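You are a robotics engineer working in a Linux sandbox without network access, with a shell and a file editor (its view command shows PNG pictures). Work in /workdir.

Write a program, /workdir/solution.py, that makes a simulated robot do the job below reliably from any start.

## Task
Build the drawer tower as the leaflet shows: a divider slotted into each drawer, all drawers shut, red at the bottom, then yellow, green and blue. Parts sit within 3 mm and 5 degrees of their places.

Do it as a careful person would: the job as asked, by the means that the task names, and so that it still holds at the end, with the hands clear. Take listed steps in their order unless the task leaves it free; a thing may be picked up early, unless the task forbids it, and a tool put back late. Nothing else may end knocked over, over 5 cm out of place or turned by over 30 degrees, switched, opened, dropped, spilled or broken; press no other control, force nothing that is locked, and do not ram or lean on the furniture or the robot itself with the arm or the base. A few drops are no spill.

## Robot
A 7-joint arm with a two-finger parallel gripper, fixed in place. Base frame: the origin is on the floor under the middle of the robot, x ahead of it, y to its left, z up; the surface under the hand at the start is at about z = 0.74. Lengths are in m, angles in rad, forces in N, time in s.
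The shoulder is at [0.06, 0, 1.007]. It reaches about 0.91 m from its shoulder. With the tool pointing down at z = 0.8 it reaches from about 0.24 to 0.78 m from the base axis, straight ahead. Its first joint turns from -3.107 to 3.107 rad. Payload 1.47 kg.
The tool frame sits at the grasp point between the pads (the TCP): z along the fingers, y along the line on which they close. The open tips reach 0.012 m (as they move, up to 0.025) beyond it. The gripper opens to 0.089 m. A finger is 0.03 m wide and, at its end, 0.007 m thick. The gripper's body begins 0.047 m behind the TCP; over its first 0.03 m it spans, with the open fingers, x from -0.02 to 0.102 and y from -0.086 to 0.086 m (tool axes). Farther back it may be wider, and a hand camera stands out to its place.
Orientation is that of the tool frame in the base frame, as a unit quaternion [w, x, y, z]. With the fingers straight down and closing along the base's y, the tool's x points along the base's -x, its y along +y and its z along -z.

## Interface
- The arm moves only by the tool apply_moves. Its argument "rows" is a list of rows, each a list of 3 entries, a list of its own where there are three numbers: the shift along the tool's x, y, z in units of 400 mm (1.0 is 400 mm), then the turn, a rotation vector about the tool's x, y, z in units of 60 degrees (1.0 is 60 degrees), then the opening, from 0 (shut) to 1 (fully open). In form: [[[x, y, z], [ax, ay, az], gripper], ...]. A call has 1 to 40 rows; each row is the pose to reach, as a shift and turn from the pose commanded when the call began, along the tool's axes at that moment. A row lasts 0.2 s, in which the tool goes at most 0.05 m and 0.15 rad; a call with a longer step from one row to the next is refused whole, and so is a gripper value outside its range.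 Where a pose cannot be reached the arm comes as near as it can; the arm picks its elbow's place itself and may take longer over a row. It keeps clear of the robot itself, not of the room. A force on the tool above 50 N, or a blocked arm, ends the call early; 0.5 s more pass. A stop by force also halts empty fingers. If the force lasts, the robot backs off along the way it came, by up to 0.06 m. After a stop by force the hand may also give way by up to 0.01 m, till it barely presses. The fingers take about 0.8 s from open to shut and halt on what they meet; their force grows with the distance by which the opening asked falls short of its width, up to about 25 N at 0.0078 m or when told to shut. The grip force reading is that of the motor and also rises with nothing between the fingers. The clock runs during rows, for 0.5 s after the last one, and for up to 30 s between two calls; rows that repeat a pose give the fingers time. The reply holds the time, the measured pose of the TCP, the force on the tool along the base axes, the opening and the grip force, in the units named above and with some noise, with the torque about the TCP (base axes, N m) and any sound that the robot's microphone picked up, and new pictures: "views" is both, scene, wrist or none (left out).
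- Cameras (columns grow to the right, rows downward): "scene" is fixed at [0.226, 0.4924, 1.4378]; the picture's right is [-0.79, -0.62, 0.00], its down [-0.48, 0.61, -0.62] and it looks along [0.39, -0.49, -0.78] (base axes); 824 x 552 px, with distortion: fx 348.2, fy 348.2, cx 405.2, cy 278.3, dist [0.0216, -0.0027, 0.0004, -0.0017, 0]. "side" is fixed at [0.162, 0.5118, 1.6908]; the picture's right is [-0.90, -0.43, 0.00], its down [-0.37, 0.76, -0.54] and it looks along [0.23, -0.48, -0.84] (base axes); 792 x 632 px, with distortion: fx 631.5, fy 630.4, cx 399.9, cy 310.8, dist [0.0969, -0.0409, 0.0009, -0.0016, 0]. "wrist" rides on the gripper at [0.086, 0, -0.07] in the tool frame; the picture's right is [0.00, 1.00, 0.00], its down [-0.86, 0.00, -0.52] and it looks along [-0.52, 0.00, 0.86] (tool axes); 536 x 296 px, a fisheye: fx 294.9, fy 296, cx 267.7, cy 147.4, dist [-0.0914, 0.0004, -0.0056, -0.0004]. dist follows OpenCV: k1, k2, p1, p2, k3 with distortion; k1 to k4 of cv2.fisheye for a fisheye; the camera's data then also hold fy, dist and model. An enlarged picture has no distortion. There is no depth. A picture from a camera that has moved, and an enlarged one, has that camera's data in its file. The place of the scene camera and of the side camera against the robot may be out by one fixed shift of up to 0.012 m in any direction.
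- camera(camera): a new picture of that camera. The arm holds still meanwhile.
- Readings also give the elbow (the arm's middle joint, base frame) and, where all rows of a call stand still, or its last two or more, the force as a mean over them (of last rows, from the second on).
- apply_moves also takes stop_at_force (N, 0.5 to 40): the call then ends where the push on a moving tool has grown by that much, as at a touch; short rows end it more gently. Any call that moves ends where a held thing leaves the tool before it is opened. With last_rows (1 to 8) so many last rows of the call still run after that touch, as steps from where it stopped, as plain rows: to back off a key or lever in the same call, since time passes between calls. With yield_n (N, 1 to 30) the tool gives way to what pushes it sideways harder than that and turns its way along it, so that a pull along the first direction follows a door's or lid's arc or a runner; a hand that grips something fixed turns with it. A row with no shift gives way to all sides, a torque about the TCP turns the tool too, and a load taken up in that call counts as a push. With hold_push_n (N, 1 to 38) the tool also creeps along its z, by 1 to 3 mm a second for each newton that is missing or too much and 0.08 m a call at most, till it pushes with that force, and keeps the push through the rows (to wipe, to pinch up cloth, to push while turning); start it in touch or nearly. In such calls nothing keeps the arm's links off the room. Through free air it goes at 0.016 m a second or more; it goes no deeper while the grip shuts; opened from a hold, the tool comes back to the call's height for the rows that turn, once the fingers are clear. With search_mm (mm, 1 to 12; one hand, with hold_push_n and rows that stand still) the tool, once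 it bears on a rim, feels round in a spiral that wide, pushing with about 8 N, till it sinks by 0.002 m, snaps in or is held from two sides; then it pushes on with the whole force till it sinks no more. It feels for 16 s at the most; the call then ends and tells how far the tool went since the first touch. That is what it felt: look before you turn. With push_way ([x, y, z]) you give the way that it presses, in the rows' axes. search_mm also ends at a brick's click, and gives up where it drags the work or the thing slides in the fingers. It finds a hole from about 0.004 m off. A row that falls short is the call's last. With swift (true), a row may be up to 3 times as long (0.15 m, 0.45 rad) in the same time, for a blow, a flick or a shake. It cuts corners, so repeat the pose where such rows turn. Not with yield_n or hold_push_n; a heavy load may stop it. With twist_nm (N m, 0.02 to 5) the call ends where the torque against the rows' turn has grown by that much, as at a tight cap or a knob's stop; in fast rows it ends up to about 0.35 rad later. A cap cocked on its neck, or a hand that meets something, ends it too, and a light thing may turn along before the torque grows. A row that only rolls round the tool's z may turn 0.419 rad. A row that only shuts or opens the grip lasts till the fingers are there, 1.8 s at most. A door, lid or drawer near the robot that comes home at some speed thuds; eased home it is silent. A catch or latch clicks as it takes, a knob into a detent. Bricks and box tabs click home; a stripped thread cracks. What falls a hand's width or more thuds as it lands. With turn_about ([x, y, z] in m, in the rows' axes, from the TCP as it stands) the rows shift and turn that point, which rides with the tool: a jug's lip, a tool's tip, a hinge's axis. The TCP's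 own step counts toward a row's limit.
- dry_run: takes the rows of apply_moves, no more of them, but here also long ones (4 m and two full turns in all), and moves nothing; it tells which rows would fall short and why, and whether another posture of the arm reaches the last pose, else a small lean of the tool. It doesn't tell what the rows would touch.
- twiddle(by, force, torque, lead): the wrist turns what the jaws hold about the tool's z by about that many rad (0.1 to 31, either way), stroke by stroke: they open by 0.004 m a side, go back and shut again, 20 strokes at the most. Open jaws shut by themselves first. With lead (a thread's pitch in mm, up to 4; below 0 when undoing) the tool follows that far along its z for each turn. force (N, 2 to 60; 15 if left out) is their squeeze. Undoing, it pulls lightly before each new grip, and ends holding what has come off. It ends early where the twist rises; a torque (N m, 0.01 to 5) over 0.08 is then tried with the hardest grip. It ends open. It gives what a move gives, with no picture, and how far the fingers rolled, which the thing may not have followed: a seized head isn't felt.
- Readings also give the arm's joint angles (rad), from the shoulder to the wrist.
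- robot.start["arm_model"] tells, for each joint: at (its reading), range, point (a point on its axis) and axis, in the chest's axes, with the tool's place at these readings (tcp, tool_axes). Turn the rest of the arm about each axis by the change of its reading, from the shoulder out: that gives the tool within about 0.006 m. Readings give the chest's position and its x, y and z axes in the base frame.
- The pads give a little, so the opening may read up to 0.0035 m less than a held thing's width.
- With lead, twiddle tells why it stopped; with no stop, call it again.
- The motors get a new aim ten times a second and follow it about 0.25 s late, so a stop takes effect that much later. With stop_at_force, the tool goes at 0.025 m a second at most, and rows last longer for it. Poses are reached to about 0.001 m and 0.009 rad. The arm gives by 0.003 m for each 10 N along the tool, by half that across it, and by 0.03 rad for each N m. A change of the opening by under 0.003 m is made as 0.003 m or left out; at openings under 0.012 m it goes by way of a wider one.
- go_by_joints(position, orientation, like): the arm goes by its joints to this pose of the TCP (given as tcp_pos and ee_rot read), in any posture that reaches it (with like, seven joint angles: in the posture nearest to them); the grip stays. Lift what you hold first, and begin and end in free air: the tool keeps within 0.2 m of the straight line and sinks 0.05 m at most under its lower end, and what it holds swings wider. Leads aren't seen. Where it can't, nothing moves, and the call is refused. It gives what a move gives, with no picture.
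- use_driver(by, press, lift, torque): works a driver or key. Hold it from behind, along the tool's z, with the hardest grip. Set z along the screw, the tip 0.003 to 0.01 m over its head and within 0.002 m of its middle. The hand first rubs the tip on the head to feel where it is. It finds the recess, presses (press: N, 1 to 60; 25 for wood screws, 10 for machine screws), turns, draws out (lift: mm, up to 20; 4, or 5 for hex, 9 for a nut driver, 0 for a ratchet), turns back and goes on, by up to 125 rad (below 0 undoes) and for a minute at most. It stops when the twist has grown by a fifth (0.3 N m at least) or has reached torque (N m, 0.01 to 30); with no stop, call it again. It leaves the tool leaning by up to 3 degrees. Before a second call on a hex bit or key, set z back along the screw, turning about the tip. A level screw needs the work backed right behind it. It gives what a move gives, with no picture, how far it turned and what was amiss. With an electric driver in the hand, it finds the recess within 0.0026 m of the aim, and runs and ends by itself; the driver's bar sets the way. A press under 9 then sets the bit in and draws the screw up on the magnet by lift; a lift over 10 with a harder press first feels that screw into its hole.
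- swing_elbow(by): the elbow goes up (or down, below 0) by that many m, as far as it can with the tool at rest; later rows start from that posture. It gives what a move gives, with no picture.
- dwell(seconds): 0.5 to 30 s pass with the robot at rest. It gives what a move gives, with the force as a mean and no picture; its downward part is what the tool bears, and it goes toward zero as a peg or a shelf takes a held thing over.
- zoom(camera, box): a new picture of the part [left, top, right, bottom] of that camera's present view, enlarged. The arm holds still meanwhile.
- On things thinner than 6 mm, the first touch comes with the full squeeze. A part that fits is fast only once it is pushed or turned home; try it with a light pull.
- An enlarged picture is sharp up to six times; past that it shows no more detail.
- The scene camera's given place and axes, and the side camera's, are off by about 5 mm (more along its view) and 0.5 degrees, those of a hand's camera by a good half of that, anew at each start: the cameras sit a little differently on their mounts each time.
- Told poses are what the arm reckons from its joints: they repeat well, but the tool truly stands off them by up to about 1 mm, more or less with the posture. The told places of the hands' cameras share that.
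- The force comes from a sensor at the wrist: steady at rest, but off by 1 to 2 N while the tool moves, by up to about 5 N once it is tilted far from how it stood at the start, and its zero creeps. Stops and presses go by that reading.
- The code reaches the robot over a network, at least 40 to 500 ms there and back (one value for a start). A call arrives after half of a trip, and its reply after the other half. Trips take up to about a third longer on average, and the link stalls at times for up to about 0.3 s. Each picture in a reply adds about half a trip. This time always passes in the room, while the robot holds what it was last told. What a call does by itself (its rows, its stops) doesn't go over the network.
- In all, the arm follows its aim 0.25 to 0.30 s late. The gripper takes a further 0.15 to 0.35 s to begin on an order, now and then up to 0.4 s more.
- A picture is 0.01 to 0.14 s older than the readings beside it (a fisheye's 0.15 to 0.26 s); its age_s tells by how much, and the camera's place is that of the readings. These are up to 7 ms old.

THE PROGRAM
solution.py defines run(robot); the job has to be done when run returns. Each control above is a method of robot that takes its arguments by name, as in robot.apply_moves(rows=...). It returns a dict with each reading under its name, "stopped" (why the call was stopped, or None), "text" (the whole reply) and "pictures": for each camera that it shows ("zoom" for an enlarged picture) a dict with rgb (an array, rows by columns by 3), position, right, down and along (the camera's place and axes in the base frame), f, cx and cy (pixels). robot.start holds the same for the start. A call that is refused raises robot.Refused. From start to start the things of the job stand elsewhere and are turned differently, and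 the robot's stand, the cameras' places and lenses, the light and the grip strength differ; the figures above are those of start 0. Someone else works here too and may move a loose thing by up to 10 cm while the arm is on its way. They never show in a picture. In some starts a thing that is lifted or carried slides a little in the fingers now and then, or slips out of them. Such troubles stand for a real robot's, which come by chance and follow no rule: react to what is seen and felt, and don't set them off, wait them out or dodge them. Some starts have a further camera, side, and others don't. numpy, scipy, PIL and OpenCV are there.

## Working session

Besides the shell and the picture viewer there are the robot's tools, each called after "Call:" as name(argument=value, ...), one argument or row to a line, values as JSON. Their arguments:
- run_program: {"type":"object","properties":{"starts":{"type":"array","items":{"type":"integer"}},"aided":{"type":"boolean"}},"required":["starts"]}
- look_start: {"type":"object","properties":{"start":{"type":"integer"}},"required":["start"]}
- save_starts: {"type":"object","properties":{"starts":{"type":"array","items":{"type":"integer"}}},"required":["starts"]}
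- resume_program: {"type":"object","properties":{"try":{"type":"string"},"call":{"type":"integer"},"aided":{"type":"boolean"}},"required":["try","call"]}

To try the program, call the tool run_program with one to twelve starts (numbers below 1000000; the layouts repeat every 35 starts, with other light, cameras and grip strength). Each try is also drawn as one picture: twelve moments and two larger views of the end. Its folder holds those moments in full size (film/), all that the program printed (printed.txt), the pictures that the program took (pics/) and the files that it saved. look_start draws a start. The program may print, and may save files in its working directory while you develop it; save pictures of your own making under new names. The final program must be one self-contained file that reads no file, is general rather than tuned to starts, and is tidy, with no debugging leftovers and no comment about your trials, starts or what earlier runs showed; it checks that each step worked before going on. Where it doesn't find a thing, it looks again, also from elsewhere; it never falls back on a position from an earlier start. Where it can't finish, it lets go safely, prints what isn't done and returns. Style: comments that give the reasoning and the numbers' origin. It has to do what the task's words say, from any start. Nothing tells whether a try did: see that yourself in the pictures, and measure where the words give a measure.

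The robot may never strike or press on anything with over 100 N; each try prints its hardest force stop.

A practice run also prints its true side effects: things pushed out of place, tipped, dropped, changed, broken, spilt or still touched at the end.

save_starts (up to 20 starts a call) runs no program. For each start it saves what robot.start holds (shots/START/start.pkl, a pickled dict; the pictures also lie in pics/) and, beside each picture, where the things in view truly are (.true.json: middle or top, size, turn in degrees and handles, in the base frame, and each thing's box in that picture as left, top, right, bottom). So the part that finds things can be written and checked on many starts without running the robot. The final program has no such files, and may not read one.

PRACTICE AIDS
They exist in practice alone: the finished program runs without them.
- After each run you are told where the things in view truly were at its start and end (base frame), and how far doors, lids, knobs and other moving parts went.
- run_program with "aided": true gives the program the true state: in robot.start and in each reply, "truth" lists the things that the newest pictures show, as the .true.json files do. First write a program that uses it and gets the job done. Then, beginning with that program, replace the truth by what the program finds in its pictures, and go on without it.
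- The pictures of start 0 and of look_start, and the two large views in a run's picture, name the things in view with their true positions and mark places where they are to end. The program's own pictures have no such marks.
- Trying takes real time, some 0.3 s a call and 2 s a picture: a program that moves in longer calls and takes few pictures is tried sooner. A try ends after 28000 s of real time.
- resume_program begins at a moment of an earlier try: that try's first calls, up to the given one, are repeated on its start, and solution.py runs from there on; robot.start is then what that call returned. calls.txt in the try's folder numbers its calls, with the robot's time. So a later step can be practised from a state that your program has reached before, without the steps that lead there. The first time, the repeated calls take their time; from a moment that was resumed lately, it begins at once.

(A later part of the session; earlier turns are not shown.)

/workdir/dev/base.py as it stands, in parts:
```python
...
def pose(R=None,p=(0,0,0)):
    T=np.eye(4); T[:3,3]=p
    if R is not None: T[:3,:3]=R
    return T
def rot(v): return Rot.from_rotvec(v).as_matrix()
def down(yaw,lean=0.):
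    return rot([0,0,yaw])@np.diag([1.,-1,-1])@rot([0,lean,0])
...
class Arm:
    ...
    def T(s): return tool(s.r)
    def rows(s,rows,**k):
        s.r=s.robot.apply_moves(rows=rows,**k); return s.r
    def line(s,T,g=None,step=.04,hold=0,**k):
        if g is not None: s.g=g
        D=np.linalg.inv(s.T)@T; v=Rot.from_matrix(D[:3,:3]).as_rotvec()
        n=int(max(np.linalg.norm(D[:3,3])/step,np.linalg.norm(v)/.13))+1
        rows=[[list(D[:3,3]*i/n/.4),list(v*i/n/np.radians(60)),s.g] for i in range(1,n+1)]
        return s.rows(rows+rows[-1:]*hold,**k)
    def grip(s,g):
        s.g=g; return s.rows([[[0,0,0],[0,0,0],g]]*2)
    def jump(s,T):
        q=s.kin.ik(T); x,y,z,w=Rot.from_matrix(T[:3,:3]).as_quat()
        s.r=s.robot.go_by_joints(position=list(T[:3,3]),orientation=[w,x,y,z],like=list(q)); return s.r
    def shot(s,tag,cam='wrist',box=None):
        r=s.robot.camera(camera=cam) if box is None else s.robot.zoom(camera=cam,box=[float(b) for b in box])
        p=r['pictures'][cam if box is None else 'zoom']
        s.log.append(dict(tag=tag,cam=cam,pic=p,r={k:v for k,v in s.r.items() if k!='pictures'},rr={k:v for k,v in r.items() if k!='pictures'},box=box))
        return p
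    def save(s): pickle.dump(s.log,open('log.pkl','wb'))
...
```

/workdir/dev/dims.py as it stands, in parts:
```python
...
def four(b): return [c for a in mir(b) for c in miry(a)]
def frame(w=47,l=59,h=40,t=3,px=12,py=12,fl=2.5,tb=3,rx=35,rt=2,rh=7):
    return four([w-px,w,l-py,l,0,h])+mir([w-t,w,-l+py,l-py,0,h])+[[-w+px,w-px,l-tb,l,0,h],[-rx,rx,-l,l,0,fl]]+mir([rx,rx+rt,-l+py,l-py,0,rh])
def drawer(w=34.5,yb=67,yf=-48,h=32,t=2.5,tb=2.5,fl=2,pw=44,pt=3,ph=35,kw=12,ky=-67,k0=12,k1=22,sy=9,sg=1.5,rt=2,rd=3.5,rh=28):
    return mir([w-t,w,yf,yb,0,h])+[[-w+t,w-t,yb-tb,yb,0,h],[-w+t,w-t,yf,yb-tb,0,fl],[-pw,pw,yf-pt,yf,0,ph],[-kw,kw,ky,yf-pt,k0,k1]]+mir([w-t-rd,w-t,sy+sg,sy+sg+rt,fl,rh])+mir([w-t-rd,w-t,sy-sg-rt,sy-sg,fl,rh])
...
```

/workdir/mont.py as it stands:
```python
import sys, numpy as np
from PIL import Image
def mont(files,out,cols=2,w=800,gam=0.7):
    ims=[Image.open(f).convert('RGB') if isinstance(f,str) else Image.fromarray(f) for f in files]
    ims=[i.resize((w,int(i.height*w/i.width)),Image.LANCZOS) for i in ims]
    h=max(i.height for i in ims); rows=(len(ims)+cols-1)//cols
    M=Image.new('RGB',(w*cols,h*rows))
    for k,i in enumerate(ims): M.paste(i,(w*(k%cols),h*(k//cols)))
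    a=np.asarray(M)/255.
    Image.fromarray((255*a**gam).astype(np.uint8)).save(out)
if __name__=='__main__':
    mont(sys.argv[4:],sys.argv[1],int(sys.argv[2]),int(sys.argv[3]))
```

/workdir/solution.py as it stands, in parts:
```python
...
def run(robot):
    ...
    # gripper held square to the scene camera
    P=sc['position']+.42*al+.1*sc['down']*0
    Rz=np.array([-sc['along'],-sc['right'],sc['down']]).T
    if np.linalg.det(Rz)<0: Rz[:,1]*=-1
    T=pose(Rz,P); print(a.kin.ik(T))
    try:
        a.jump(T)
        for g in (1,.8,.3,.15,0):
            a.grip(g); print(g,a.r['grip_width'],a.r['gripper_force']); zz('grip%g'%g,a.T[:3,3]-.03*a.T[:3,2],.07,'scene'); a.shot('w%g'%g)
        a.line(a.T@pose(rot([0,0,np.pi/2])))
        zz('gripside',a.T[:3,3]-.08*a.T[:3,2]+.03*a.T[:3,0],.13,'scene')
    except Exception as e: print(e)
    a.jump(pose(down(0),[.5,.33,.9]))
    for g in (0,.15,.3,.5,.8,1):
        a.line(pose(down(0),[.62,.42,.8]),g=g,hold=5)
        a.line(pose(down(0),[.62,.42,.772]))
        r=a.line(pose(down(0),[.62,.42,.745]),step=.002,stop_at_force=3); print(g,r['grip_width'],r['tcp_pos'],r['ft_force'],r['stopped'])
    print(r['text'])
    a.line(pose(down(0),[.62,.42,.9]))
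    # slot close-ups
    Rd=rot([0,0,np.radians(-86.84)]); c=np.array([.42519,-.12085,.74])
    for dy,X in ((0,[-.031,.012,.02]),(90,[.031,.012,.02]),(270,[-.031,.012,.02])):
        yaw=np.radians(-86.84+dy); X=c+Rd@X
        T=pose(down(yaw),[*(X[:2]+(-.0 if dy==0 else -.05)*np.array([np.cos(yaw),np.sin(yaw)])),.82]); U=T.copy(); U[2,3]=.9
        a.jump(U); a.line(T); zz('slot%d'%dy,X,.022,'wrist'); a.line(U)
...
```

View /workdir/m1.png

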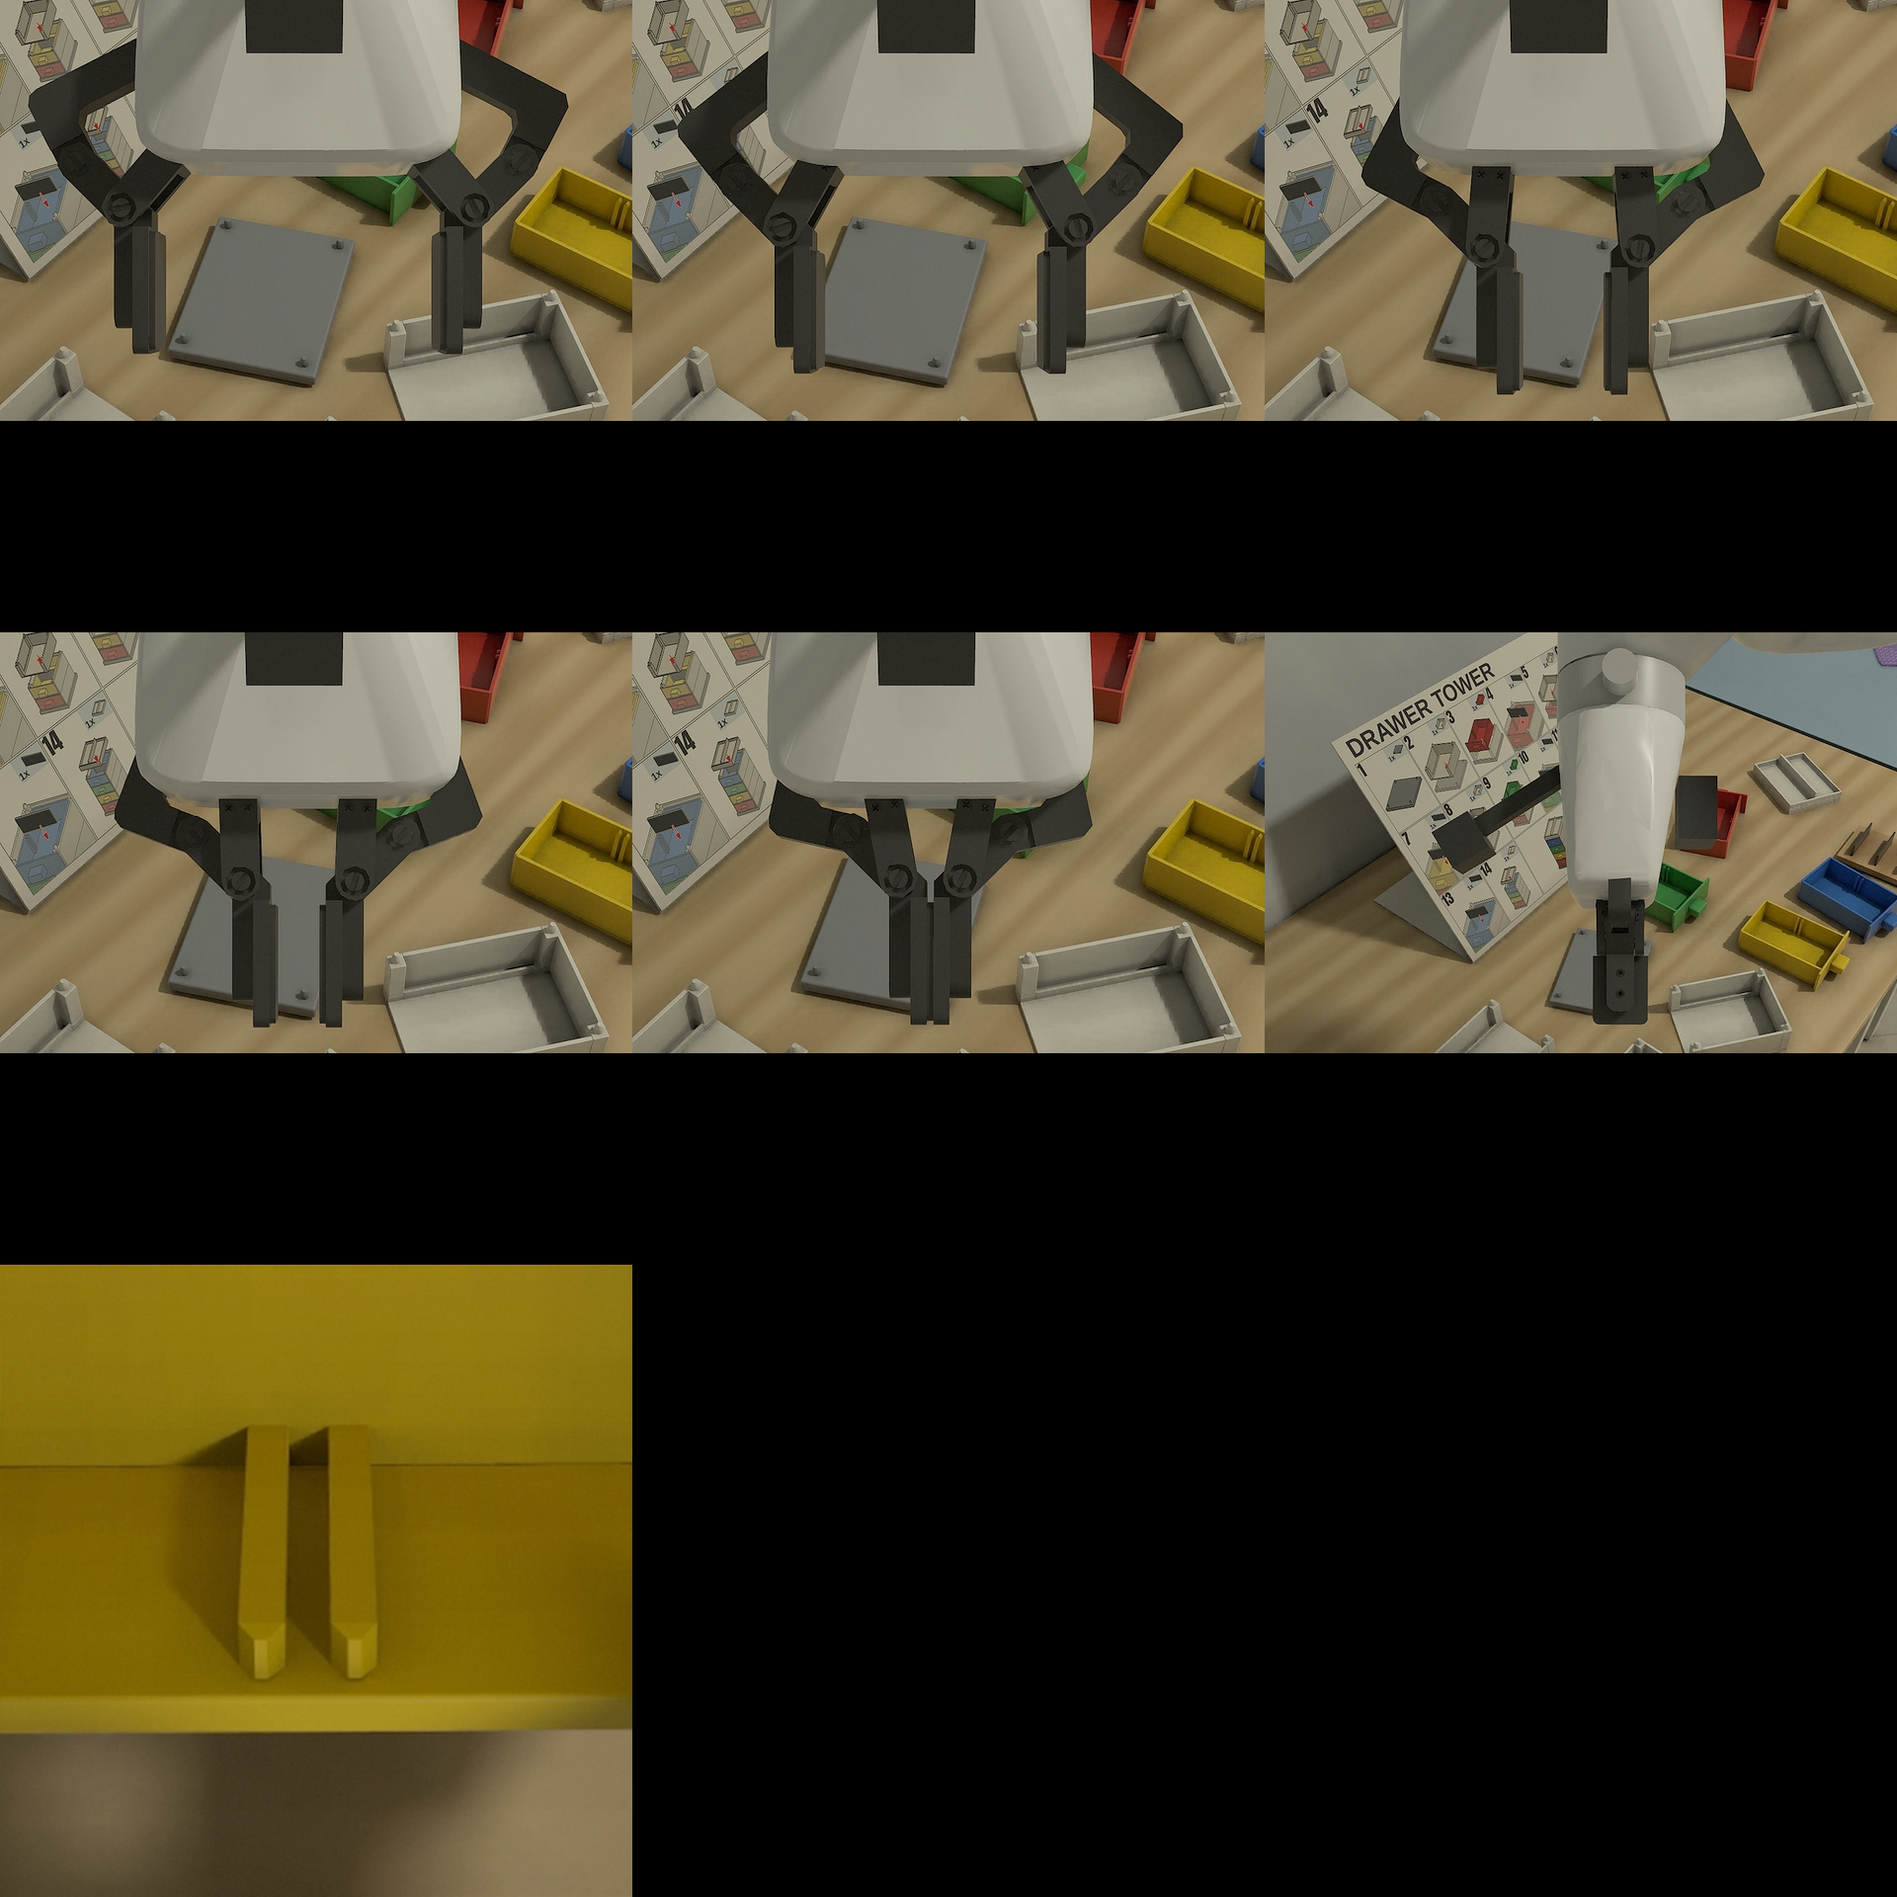

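```bash
cd /workdir; sed -i 's/sy=9,sg=1.5,rt=2,rd=3.5,rh=28/sy=11.8,sg=1.5,rt=2.8,rd=3.6,rh=26/; s/w=34.5,yb=67,yf=-48,h=32,t=2.5,tb=2.5,fl=2,/w=35.3,yb=66.1,yf=-47.6,h=32.5,t=2.8,tb=2.8,fl=2.5,/; s/k0=12,k1=22/k0=10,k1=24/; s/px=12,py=12,fl=2.5,tb=3,rx=35,rt=2,rh=7/px=11,py=11,fl=2.8,tb=2.8,rx=36,rt=2.8,rh=6.5/' dev/dims.py; python3 dev/dims.py | tail -5
cat > dev/e3.py <<'E'
def run(robot):
    a=Arm(robot); np.set_printoptions(suppress=True,linewidth=150)
    a.jump(pose(down(0,.54),[.5,0,1.15])); a.line(a.T,hold=2)
    for b in ([0,0,536,296],[120,0,416,296],[0,0,296,296],[0,100,536,200]):
        p=a.shot('wide',box=b); print(p['rgb'].shape,p['f'],p['cx'],p['cy'],p['along'])
    C=pose(down(.3),[.5,.1,.9]); a.jump(C)
    def err(T): return np.round(1e3*np.r_[a.T[:3,3]-T[:3,3],Rot.from_matrix(a.T[:3,:3]@T[:3,:3].T).as_rotvec()],1)
    print(err(C))
    for d in [[0,0,0]]*3+[[.3,0,0]]*5+[[0,.3,0]]*4+[[0,0,3]]*4+[[0,0,0]]*2+[[0,0,-20],[0,0,20]]*2:
        d=np.array(d)*1e-3; C=C@pose(None,d); a.rows([[list(d/.4),[0,0,0],1]]*2); print(d*1e3,err(C))
    def go(T,n=2,**k):
        for i in range(n): a.line(T,hold=1,**k)
    def up(T,h): return pose(None,[0,0,h])@T
    def part(x,y,yaw,z=740): return pose(rot([0,0,np.radians(yaw)]),np.array([x,y,z])*1e-3)
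    def rep(s): print(s,a.r['tcp_pos'],a.r['ft_force'],a.r['torque'],a.r['grip_width'],a.r['gripper_force'],a.r['stopped'],a.r.get('sound'))
    def cycle(name,P,G,Q,g,lift=.12):
        a.grip(g); a.line(pose(a.T[:3,:3],[*a.T[:2,3],.92])); a.jump(up(P@G,lift)); go(up(P@G,.04)); go(P@G); rep(name+' at'); a.grip(0); rep('shut')
        a.line(up(P@G,lift),hold=3); rep('lifted'); a.shot(name,box=[0,0,536,296]); a.jump(up(Q@G,lift-.03)); go(up(Q@G,.045)); a.shot(name,box=[0,0,536,296]); go(up(Q@G,.036),3); print(err(up(Q@G,.036)))
        a.line(up(Q@G,-.002),step=.003,stop_at_force=5); rep('down'); print(err(Q@G)); print(a.r['text'][-300:])
        a.line(up(a.T,-.003),step=.001,stop_at_force=15); rep('down2'); print(err(Q@G)); a.shot(name,box=[0,0,536,296])
        a.grip(g); a.line(up(a.T,.08)); a.shot(name,box=[60,0,476,296])
    Q=part(597.5,63,-155.4+180,752)
    cycle('frame',part(429.17,177.92,-89.63),pose(down(np.pi/2),[-.0456,0,.040-.022+.0245]),Q,.25)
    cycle('drawer',part(425.19,-120.85,-86.84)@pose(None,[0,.0114,0]),pose(down(np.pi/2),[0,-.0616-.017,.008+.0245]),up(Q,.0028)@pose(None,[0,-.0003,0]),.45)
    cycle('div',part(397.61,-359.95,-86.94,744)@pose(None,[0,.054,0]),pose(down(np.pi),[0,0,.028-.014+.0245]),up(Q,.0053)@pose(None,[0,.0002,0]),.15)
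    a.save()
E
cat dev/base.py dev/e3.py > solution.py
```

```text
weighted foot plate [ 597.51   63.01 -155.41] {'w': 50.7, 'l': 62.82, 'h': 11.48}
yellow stacking drawer [ 424.93 -120.86  -86.84] {'w': 35.26, 'yb': 66.24, 'yf': -47.28, 'h': 32.99, 't': 2.86, 'tb': 2.76, 'fl': 2.94, 'pw': 43.62, 'pt': 2.58, 'ph': 35.13, 'kw': 10.91, 'ky': -67.05, 'k0': 10.11, 'k1': 24.6, 'sy': 12.27, 'sg': 1.45, 'rt': 3.26, 'rd': 3.64, 'rh': 25.75}
tier frame [429.17 177.92 -89.63] {'w': 47.07, 'l': 59.0, 'h': 40.08, 't': 2.79, 'px': 10.82, 'py': 10.8, 'fl': 3.27, 'tb': 2.78, 'rx': 36.08, 'rt': 3.26, 'rh': 4.31}
divider block [ 397.61 -359.95  -86.94] {'w': 42.08, 'l': 72.06, 'h': 12.71, 'dw': 31.63, 'dt': 1.26, 'dh': 32.28, 's': 36.05}
tower top cover [ 603.15 -436.53   59.95] {'w': 47.02, 'l': 59.04, 'fl': 10.53, 'h': 19.05, 't': 2.7, 'rw': 1.93, 'rl': 55.96, 'rh': 28.05, 'rx': -0.01}
```

Call:
run_program(
  starts=[0],
  aided=true,
)

```text
start 0: the program ran to its end; ended at 122 s after 98 calls; force stops 0; side effects: none; picture: runs/006_start0/film.png
truly, at the start (base frame, m): weighted foot plate middle [0.597, 0.064, 0.749], turned -155.0 degrees; tier frame middle [0.429, 0.179, 0.763], turned -90.0 degrees; red stacking drawer middle [0.653, -0.266, 0.757], turned 22.0 degrees; black divider middle [0.343, -0.362, 0.758], turned -87.0 degrees; tier frame middle [0.43, 0.035, 0.763], turned 142.0 degrees; yellow stacking drawer middle [0.424, -0.12, 0.757], turned -87.0 degrees; black divider middle [0.379, -0.36, 0.758], turned -87.0 degrees; tier frame middle [0.606, 0.253, 0.763], turned 2.0 degrees; green stacking drawer middle [0.62, -0.092, 0.757], turned -88.0 degrees; black divider middle [0.415, -0.358, 0.758], turned -87.0 degrees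; tier frame middle [0.459, 0.416, 0.763], turned -66.0 degrees; blue stacking drawer middle [0.403, -0.239, 0.757], turned -97.0 degrees; black divider middle [0.451, -0.356, 0.758], turned -87.0 degrees; tower top cover middle [0.603, -0.436, 0.754], turned 60.0 degrees; divider block middle [0.397, -0.359, 0.746], turned -87.0 degrees
truly, at the end (base frame, m): weighted foot plate middle [0.597, 0.064, 0.749], turned -155.0 degrees; tier frame middle [0.597, 0.063, 0.775], turned 25.0 degrees; red stacking drawer middle [0.653, -0.266, 0.757], turned 22.0 degrees; black divider middle [0.343, -0.362, 0.758], turned -87.0 degrees; tier frame middle [0.43, 0.035, 0.763], turned 142.0 degrees; yellow stacking drawer middle [0.602, 0.05, 0.772], turned 25.0 degrees; black divider middle [0.379, -0.36, 0.758], turned -87.0 degrees; tier frame middle [0.606, 0.253, 0.763], turned 2.0 degrees; green stacking drawer middle [0.62, -0.092, 0.757], turned -88.0 degrees; black divider middle [0.415, -0.358, 0.758], turned -87.0 degrees; tier frame middle [0.459, 0.416, 0.763], turned -66.0 degrees; blue stacking drawer middle [0.403, -0.239, 0.757], turned -97.0 degrees; black divider middle [0.597, 0.062, 0.772], turned 25.0 degrees; tower top cover middle [0.603, -0.436, 0.754], turned 60.0 degrees; drawer tower leaflet middle [0.842, -0.054, 0.873], turned -88.0 degrees
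.2, 0.7, 0.6] [0.02, -0.04, 0.04] 0.0028 21.8 stopped in row 13: the force on the tool changed by as much as was asked; the commanded pose now lies on the row's line, as far along as the tool got None
[-0.6  0.9 -0.4 -1.7  1.1  2.6]
ow a turn about the tool's z of: [5.585, -1.745]
chest position: [0.0001, 0.0, 1.0069]
chest axes: [[1.0, 0.0, 0.0], [0.0, 1.0, 0.0], [0.0, 0.0, 1.0]]
stopped in row 13: the force on the tool changed by as much as was asked; the commanded pose now lies on the row's line, as far along as the tool got
down2 [0.5557, 0.045, 0.7941] [-3.4, 2.4, 6.4] [0.16, 0.09, 0.09] 0.0028 22.4 None None
[-0.3  1.  -0.4  0.   0.   2.6]
drawer at [0.3591, -0.1248, 0.773] [-0.3, 0.2, 0.2] [-0.04, -0.05, 0.0] 0.04 0.2 None None
shut [0.359, -0.1248, 0.773] [-0.5, 0.2, 0.4] [-0.03, -0.06, 0.0] 0.0239 24.8 None None
lifted [0.3572, -0.1241, 0.8923] [-0.2, 0.1, -0.3] [-0.02, 0.0, -0.01] 0.0239 25.1 None None
[ 0.3  0.2  0.  -4.6  7.7  5.4]
down [0.631, -0.0087, 0.7872] [-0.4, 0.0, 3.0] [0.04, -0.07, 0.02] 0.0239 24.6 None None
[ 0.7  0.  -0.1 -3.7 -9.5 -1.8]

grip_width: 0.0239
gripper_force: 24.6
joint angles: [-0.04, 0.56, 0.03, 1.819, -0.028, 0.754, -1.993]
elbow: [0.2601, -0.0069, 1.227]
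joints allow a turn about the tool's z of: [5.585, -1.571]
chest position: [0.0, 0.0, 1.0069]
chest axes: [[1.0, 0.0, 0.0001], [0.0, 1.0, 0.0], [-0.0001, 0.0, 1.0]]
down2 [0.6312, -0.009, 0.787] [-1.5, -0.1, 8.3] [0.08, 0.16, 0.06] 0.0239 24.8 None None
[  0.9  -0.3  -0.3   0.7 -10.   -1.8]
div at [0.4516, -0.3579, 0.7828] [-0.4, 0.1, 0.3] [-0.01, -0.05, 0.0] 0.0127 0.0 None None
shut [0.4516, -0.3579, 0.7827] [-0.3, 0.1, 0.2] [0.0, -0.03, 0.0] 0.0024 22.2 None None
lifted [0.4517, -0.3565, 0.9032] [-0.3, 0.1, 0.3] [-0.01, -0.04, 0.0] 0.0024 21.1 None None
[ 1.3 -0.5 -0.3 -0.4  2.  -0. ]
down [0.5981, 0.0641, 0.8266] [-0.3, 0.2, 0.9] [-0.02, -0.04, -0.01] 0.0024 20.8 stopped in row 4: the force on the tool changed by as much as was asked; the commanded pose now lies on the row's line, as far along as the tool got None
[ 0.7  0.9 30.8 -0.4  2.  -0. ]
low a turn about the tool's z of: [0.349, -6.283]
chest position: [0.0001, 0.0, 1.0069]
chest axes: [[1.0, 0.0, 0.0], [0.0, 1.0, 0.0], [0.0, 0.0, 1.0]]
stopped in row 4: the force on the tool changed by as much as was asked; the commanded pose now lies on the row's line, as far along as the tool got
down2 [0.5979, 0.0632, 0.8243] [-0.2, 0.0, 0.3] [-0.01, -0.03, 0.0] 0.0024 22.0 None None
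[ 0.5  0.  28.5 -0.4  2.  -0. ]
```

```bash
cd /workdir; cat runs/006_start0/printed.txt | cut -c1-200;  python3 mont.py m1.png 4 480 $(ls runs/006_start0/pics/*zoom.png)
```

```text
(536, 536, 3) 125.0 267.8 267.8 [-0.0046 -0.002  -1.    ]
(536, 536, 3) 407.8 267.1 266.3 [-0.0045 -0.002  -1.    ]
(536, 536, 3) 125.0 267.8 267.8 [-0.0045 -0.002  -1.    ]
(536, 536, 3) 162.4 266.8 265.1 [-0.0045 -0.0019 -1.    ]
[ 0.   0.2 -0.6 -2.3  1.7  1. ]
[0. 0. 0.] [-0.1  0.   0.1 -2.  -0.3  1. ]
[0. 0. 0.] [-0.1  0.   0.1 -2.  -0.3  1. ]
[0. 0. 0.] [-0.1  0.   0.1 -2.  -0.3  1. ]
[0.3 0.  0. ] [-0.4 -0.1  0.1 -2.  -0.3  1. ]
[0.3 0.  0. ] [-0.7 -0.2  0.1 -2.  -0.3  1. ]
[0.3 0.  0. ] [ 0.   0.6 -0.1 -2.  -0.3  1. ]
[0.3 0.  0. ] [ 0.2 -0.5  0.1 -2.  -0.3  1. ]
[0.3 0.  0. ] [-0.2 -0.4  0.1 -2.  -0.3  1. ]
[0.  0.3 0. ] [-0.3 -0.2  0.1 -2.  -0.3  1. ]
[0.  0.3 0. ] [-0.4  0.1  0.1 -2.  -0.3  1. ]
[0.  0.3 0. ] [-0.5  0.4  0.1 -2.  -0.3  1. ]
[0.  0.3 0. ] [ 0.3 -0.1  0.1 -2.  -0.3  1. ]
[0. 0. 3.] [ 0.   0.  -0.2 -2.  -0.3  1. ]
[0. 0. 3.] [ 0.3 -0.3 -0.1 -2.  -0.3  1. ]
[0. 0. 3.] [ 0.3 -0.2  0.  -2.  -0.3  1. ]
[0. 0. 3.] [ 0.4 -0.2  0.2 -2.  -0.3  1. ]
[0. 0. 0.] [ 0.5 -0.2  0.2 -2.  -0.3  1. ]
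[0. 0. 0.] [ 0.5 -0.2  0.2 -2.  -0.3  1. ]
[  0.   0. -20.] [ 0.  -0.2  0.2 -2.  -0.3  1. ]
[ 0.  0. 20.] [-0.3 -0.1 -0.3 -2.  -0.3  1. ]
[  0.   0. -20.] [ 0.2  0.4  0.2 -2.  -0.3  1. ]
[ 0.  0. 20.] [-0.2 -0.2 -0.2 -2.  -0.3  1. ]
frame at [0.4292, 0.2232, 0.7821] [-0.2, 0.0, 0.2] [0.0, -0.03, 0.0] 0.022 0.2 None None
shut [0.4292, 0.2232, 0.7821] [-0.1, 0.0, 0.3] [-0.04, -0.03, 0.01] 0.0028 22.1 None None
lifted [0.4287, 0.2241, 0.9024] [0.0, 0.0, -0.3] [0.04, 0.0, 0.0] 0.0028 22.0 None None
[ 0.3 -0.1  0.7  2.3 -3.8 -1.8]
down [0.5554, 0.0449, 0.7941] [-0.2, 0.7, 0.6] [0.02, -0.04, 0.04] 0.0028 21.8 stopped in row 13: the force on the tool changed by as much as was asked; the commanded pose now lies on the row's line, 
[-0.6  0.9 -0.4 -1.7  1.1  2.6]
ow a turn about the tool's z of: [5.585, -1.745]
chest position: [0.0001, 0.0, 1.0069]
chest axes: [[1.0, 0.0, 0.0], [0.0, 1.0, 0.0], [0.0, 0.0, 1.0]]
stopped in row 13: the force on the tool changed by as much as was asked; the commanded pose now lies on the row's line, as far along as the tool got
down2 [0.5557, 0.045, 0.7941] [-3.4, 2.4, 6.4] [0.16, 0.09, 0.09] 0.0028 22.4 None None
[-0.3  1.  -0.4  0.   0.   2.6]
drawer at [0.3591, -0.1248, 0.773] [-0.3, 0.2, 0.2] [-0.04, -0.05, 0.0] 0.04 0.2 None None
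shut [0.359, -0.1248, 0.773] [-0.5, 0.2, 0.4] [-0.03, -0.06, 0.0] 0.0239 24.8 None None
lifted [0.3572, -0.1241, 0.8923] [-0.2, 0.1, -0.3] [-0.02, 0.0, -0.01] 0.0239 25.1 None None
[ 0.3  0.2  0.  -4.6  7.7  5.4]
down [0.631, -0.0087, 0.7872] [-0.4, 0.0, 3.0] [0.04, -0.07, 0.02] 0.0239 24.6 None None
[ 0.7  0.  -0.1 -3.7 -9.5 -1.8]

grip_width: 0.0239
gripper_force: 24.6
joint angles: [-0.04, 0.56, 0.03, 1.819, -0.028, 0.754, -1.993]
elbow: [0.2601, -0.0069, 1.227]
joints allow a turn about the tool's z of: [5.585, -1.571]
chest position: [0.0, 0.0, 1.0069]
chest axes: [[1.0, 0.0, 0.0001], [0.0, 1.0, 0.0], [-0.0001, 0.0, 1.0]]
down2 [0.6312, -0.009, 0.787] [-1.5, -0.1, 8.3] [0.08, 0.16, 0.06] 0.0239 24.8 None None
[  0.9  -0.3  -0.3   0.7 -10.   -1.8]
div at [0.4516, -0.3579, 0.7828] [-0.4, 0.1, 0.3] [-0.01, -0.05, 0.0] 0.0127 0.0 None None
shut [0.4516, -0.3579, 0.7827] [-0.3, 0.1, 0.2] [0.0, -0.03, 0.0] 0.0024 22.2 None None
lifted [0.4517, -0.3565, 0.9032] [-0.3, 0.1, 0.3] [-0.01, -0.04, 0.0] 0.0024 21.1 None None
[ 1.3 -0.5 -0.3 -0.4  2.  -0. ]
down [0.5981, 0.0641, 0.8266] [-0.3, 0.2, 0.9] [-0.02, -0.04, -0.01] 0.0024 20.8 stopped in row 4: the force on the tool changed by as much as was asked; the commanded pose now lies on the row's line,
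[ 0.7  0.9 30.8 -0.4  2.  -0. ]
low a turn about the tool's z of: [0.349, -6.283]
chest position: [0.0001, 0.0, 1.0069]
chest axes: [[1.0, 0.0, 0.0], [0.0, 1.0, 0.0], [0.0, 0.0, 1.0]]
stopped in row 4: the force on the tool changed by as much as was asked; the commanded pose now lies on the row's line, as far along as the tool got
down2 [0.5979, 0.0632, 0.8243] [-0.2, 0.0, 0.3] [-0.01, -0.03, 0.0] 0.0024 22.0 None None
[ 0.5  0.  28.5 -0.4  2.  -0. ]
```

View /workdir/m1.png

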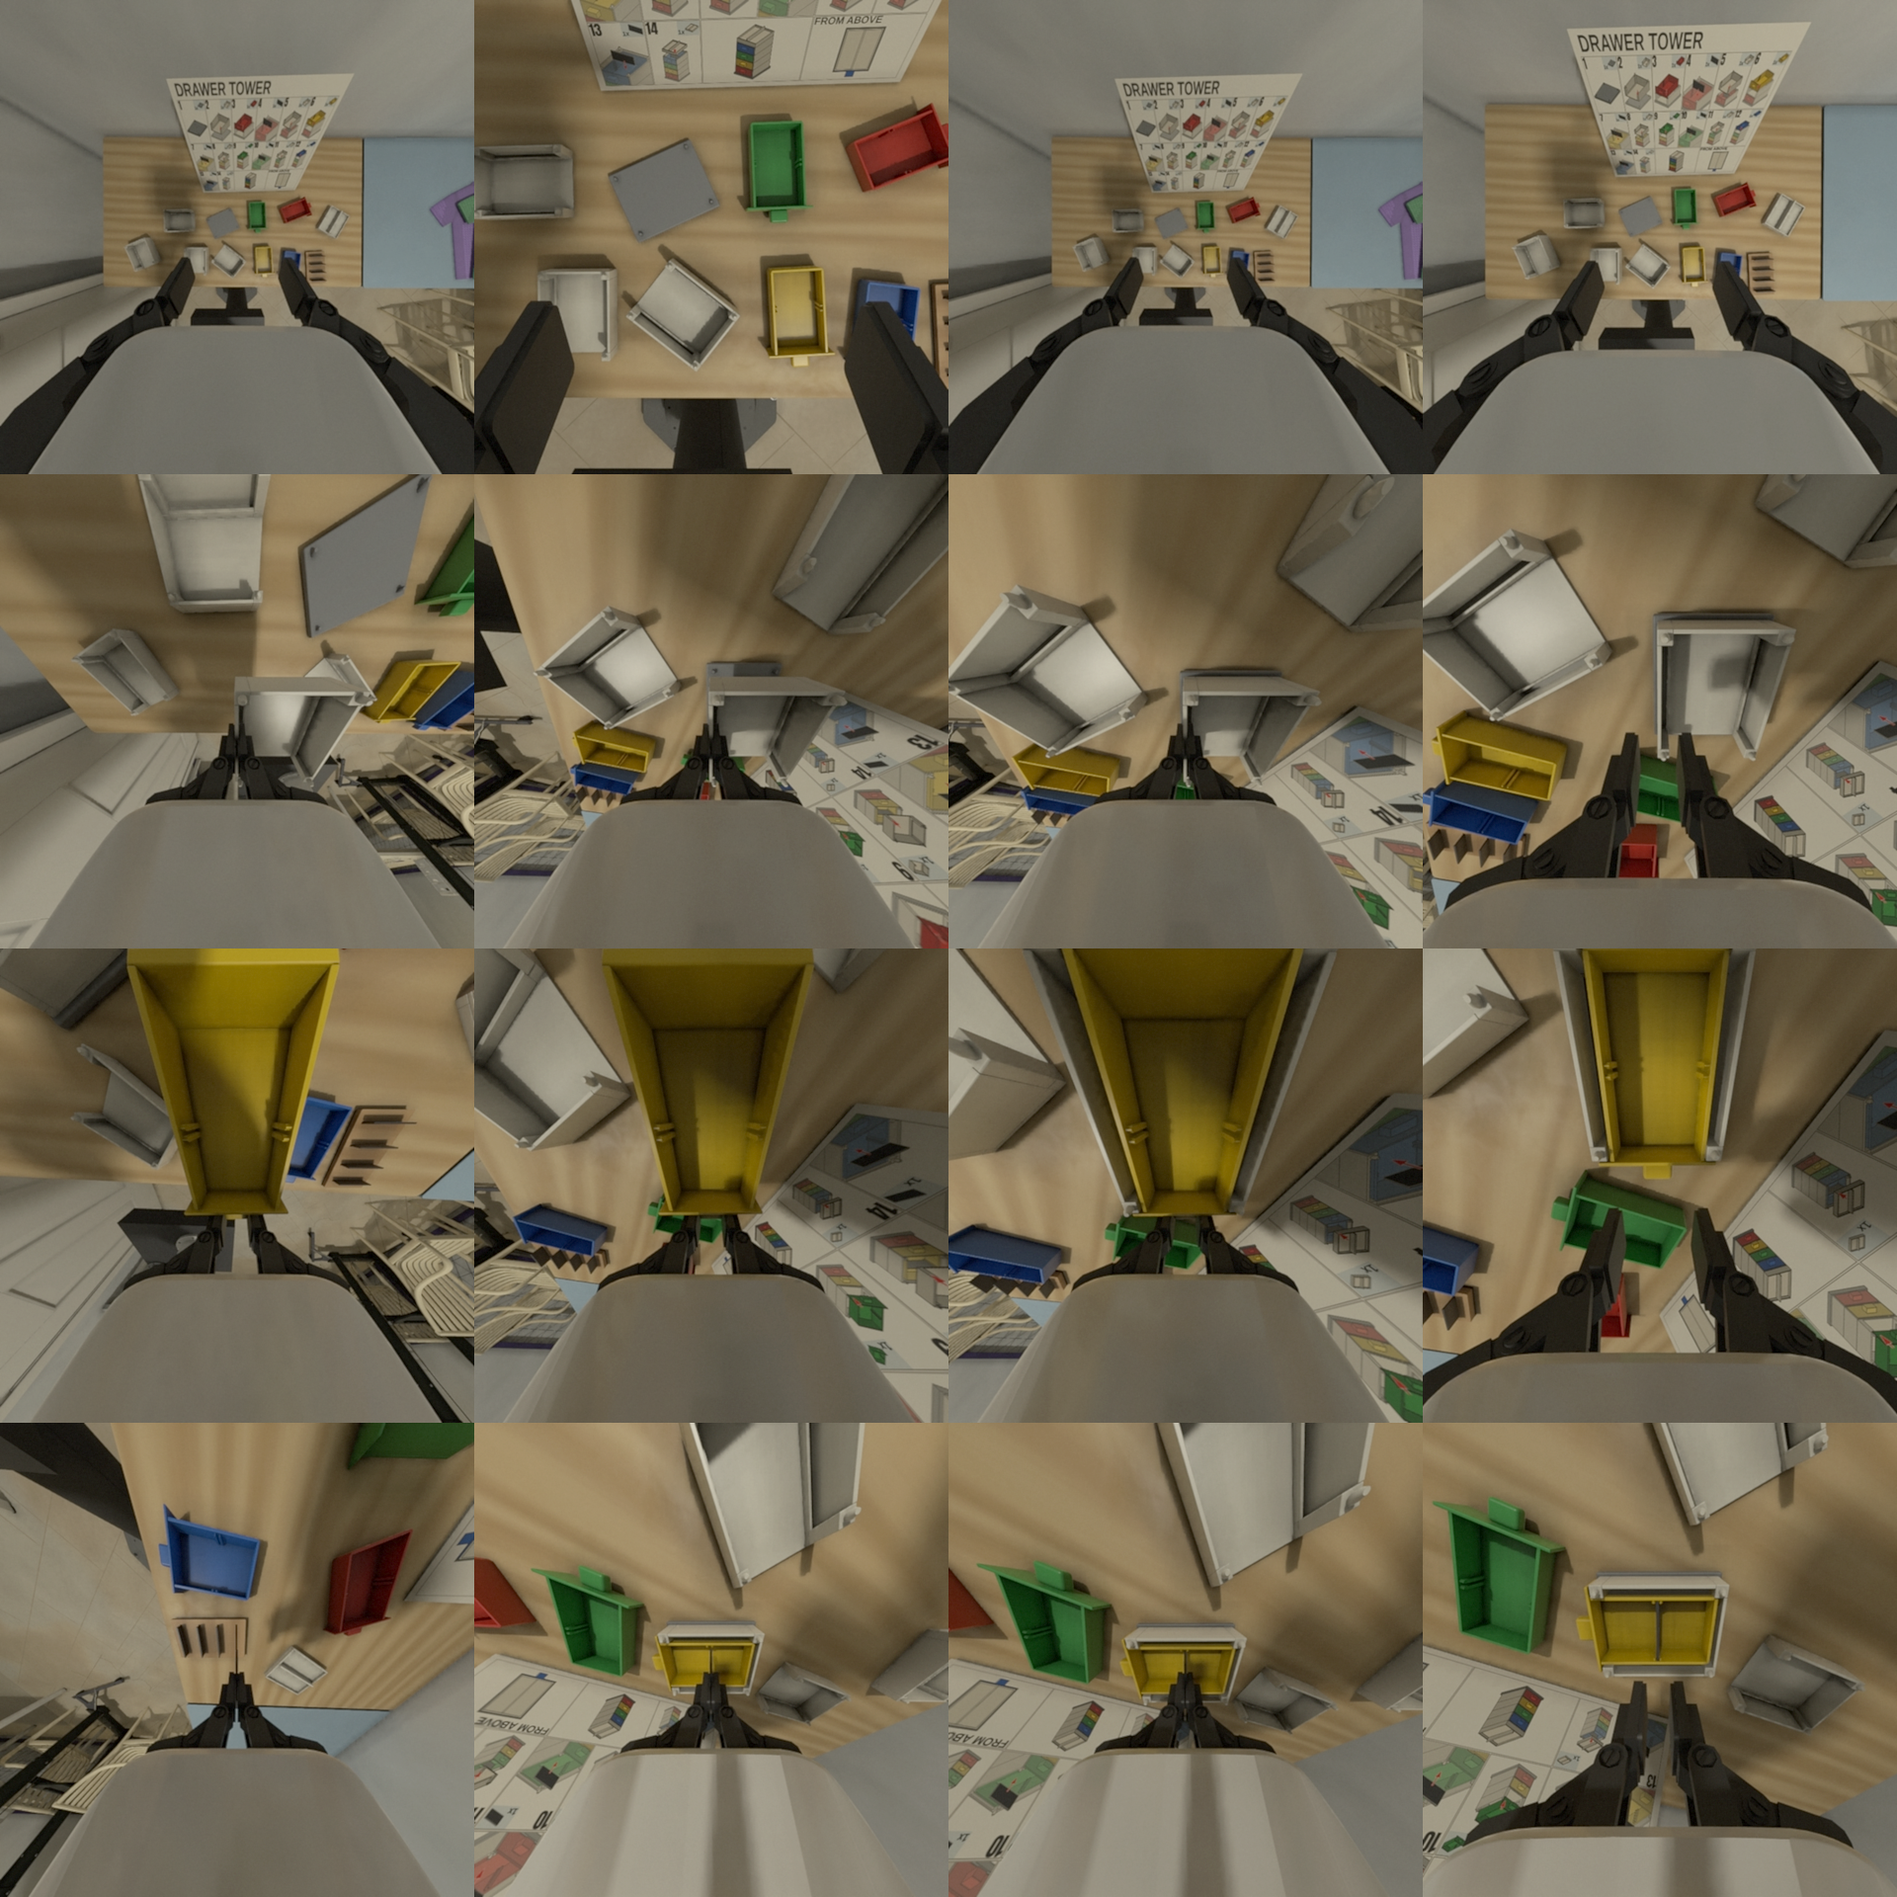

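```bash
cd /workdir; python3 mont.py m1.png 3 600 $(for i in 2 3 6 16 18 19; do echo shots/$i/pics/000_side.png; done)
cat > dev/e4.py <<'E'
def run(robot):
    a=Arm(robot); np.set_printoptions(suppress=True,linewidth=150)
    a.jump(pose(down(0),[.45,0,1.1]))
    c=robot.start['pictures']['scene']['position']; s=np.sign(c[1])
    a.line(pose(down(-s*1.0,-.8),[.5,0,1.1]),hold=2); a.shot('a',box=[0,0,536,296]); print(a.r['text'])
    a.line(pose(down(0),[.45,0,1.1]))
    for r,l in ((.71,0),(.72,0),(.73,0),(.80,.5),(.82,.5),(.83,.5),(.84,.7),(.85,.7),(.86,.7)):
        T=pose(down(-.5,l),[.06+r*np.cos(.5),-r*np.sin(.5),.78]); D=np.linalg.inv(a.T)@T
        print(r,l,robot.dry_run(rows=[[list(D[:3,3]/.4),list(Rot.from_matrix(D[:3,:3]).as_rotvec()/np.radians(60)),1]]))
E
cat dev/base.py dev/e4.py > solution.py
```

```text
(no output)
```

Call:
run_program(
  starts=[2],
)

```text
start 2: the program ran to its end; ended at 11 s after 13 calls; force stops 0; side effects: none; picture: runs/007_start2/film.png
truly, at the start (base frame, m): weighted foot plate middle [0.705, -0.071, 0.749], turned -116.0 degrees; tier frame middle [0.478, 0.067, 0.763], turned -58.0 degrees; red stacking drawer middle [0.712, -0.38, 0.757], turned 164.0 degrees; black divider middle [0.474, -0.455, 0.758], turned -90.0 degrees; tier frame middle [0.678, 0.07, 0.763], turned -95.0 degrees; yellow stacking drawer middle [0.504, -0.185, 0.757], turned -108.0 degrees; black divider middle [0.51, -0.455, 0.758], turned -90.0 degrees; tier frame middle [0.546, 0.299, 0.763], turned -92.0 degrees; green stacking drawer middle [0.714, -0.219, 0.757], turned -98.0 degrees; black divider middle [0.546, -0.455, 0.758], turned -90.0 degrees; tier frame middle [0.733, 0.212, 0.763], turned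 93.0 degrees; blue stacking drawer middle [0.527, -0.321, 0.757], turned -79.0 degrees; black divider middle [0.582, -0.455, 0.758], turned -90.0 degrees; tower top cover middle [0.732, -0.553, 0.754], turned 125.0 degrees
truly, at the end (base frame, m): weighted foot plate middle [0.705, -0.071, 0.749], turned -116.0 degrees; tier frame middle [0.478, 0.067, 0.763], turned -58.0 degrees; red stacking drawer middle [0.712, -0.38, 0.757], turned 164.0 degrees; black divider middle [0.474, -0.455, 0.758], turned -90.0 degrees; tier frame middle [0.678, 0.07, 0.763], turned -95.0 degrees; yellow stacking drawer middle [0.504, -0.185, 0.757], turned -108.0 degrees; black divider middle [0.51, -0.455, 0.758], turned -90.0 degrees; tier frame middle [0.546, 0.299, 0.763], turned -92.0 degrees; green stacking drawer middle [0.714, -0.219, 0.757], turned -98.0 degrees; black divider middle [0.546, -0.455, 0.758], turned -90.0 degrees; tier frame middle [0.733, 0.212, 0.763], turned 93.0 degrees; blue stacking drawer middle [0.527, -0.321, 0.757], turned -79.0 degrees; black divider middle [0.582, -0.455, 0.758], turned -90.0 degrees; tower top cover middle [0.732, -0.553, 0.754], turned 125.0 degrees
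clock: 6.8
tcp_pos: [0.5001, 0.0004, 1.1001]
ee_rot: [0.187, 0.808, 0.442, -0.342]
ft_force: [-0.3, 0.1, -0.3]
mean force: [-0.13, -0.19, -0.37]
torque: [-0.04, -0.06, 0.02]
grip_width: 0.0889
gripper_force: 0.1
joint angles: [0.19, 0.332, 0.152, 1.34, -0.583, 2.089, -0.782]
elbow: [0.2009, 0.0349, 1.267]
joints allow a turn about the tool's z of: [3.84, -2.269]
chest position: [-0.0002, -0.0001, 1.0071]
chest axes: [[1.0, 0.0, 0.0], [0.0, 1.0, 0.0], [0.0, 0.0, 1.0]]
0.71 0 {'stopped': None, 'text': 'every row is in reach', 'every row is in reach': '', 'pictures': {}}
0.72 0 {'stopped': None, 'text': 'every row is in reach', 'every row is in reach': '', 'pictures': {}}
0.73 0 {'stopped': None, 'text': 'would fall short: row 1 (row 1: the arm is stretched; short by 0.009 m and 0.0 rad; no clear posture reaches the last pose from here; it does with the tool turned by [-0.122, -0.227, 0.0] rad about the base axes)', 'would fall short': 'row 1 (row 1: the arm is stretched; short by 0.009 m and 0.0 rad; no clear posture reaches the last pose from here; it does with the tool turned by [-0.122, -0.227, 0.0] rad about the base axes)', 'pictures': {}}
0.8 0.5 {'stopped': None, 'text': 'every row is in reach', 'every row is in reach': '', 'pictures': {}}
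0.82 0.5 {'stopped': None, 'text': 'every row is in reach', 'every row is in reach': '', 'pictures': {}}
0.83 0.5 {'stopped': None, 'text': 'every row is in reach', 'every row is in reach': '', 'pictures': {}}
0.84 0.7 {'stopped': None, 'text': 'every row is in reach', 'every row is in reach': '', 'pictures': {}}
0.85 0.7 {'stopped': None, 'text': 'every row is in reach', 'every row is in reach': '', 'pictures': {}}
0.86 0.7 {'stopped': None, 'text': 'every row is in reach', 'every row is in reach': '', 'pictures': {}}
```

```bash
cd /workdir; cat runs/007_start2/printed.txt | cut -c1-400|tail -12;  python3 mont.py m1.png 3 600 $(ls runs/007_start2/pics/*zoom.png) $(for i in 2 3 6 16 18; do echo shots/$i/pics/000_side.png; done)
```

```text
joints allow a turn about the tool's z of: [3.84, -2.269]
chest position: [-0.0002, -0.0001, 1.0071]
chest axes: [[1.0, 0.0, 0.0], [0.0, 1.0, 0.0], [0.0, 0.0, 1.0]]
0.71 0 {'stopped': None, 'text': 'every row is in reach', 'every row is in reach': '', 'pictures': {}}
0.72 0 {'stopped': None, 'text': 'every row is in reach', 'every row is in reach': '', 'pictures': {}}
0.73 0 {'stopped': None, 'text': 'would fall short: row 1 (row 1: the arm is stretched; short by 0.009 m and 0.0 rad; no clear posture reaches the last pose from here; it does with the tool turned by [-0.122, -0.227, 0.0] rad about the base axes)', 'would fall short': 'row 1 (row 1: the arm is stretched; short by 0.009 m and 0.0 rad; no clear posture reaches the last pose from here; it does with t
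0.8 0.5 {'stopped': None, 'text': 'every row is in reach', 'every row is in reach': '', 'pictures': {}}
0.82 0.5 {'stopped': None, 'text': 'every row is in reach', 'every row is in reach': '', 'pictures': {}}
0.83 0.5 {'stopped': None, 'text': 'every row is in reach', 'every row is in reach': '', 'pictures': {}}
0.84 0.7 {'stopped': None, 'text': 'every row is in reach', 'every row is in reach': '', 'pictures': {}}
0.85 0.7 {'stopped': None, 'text': 'every row is in reach', 'every row is in reach': '', 'pictures': {}}
0.86 0.7 {'stopped': None, 'text': 'every row is in reach', 'every row is in reach': '', 'pictures': {}}
```

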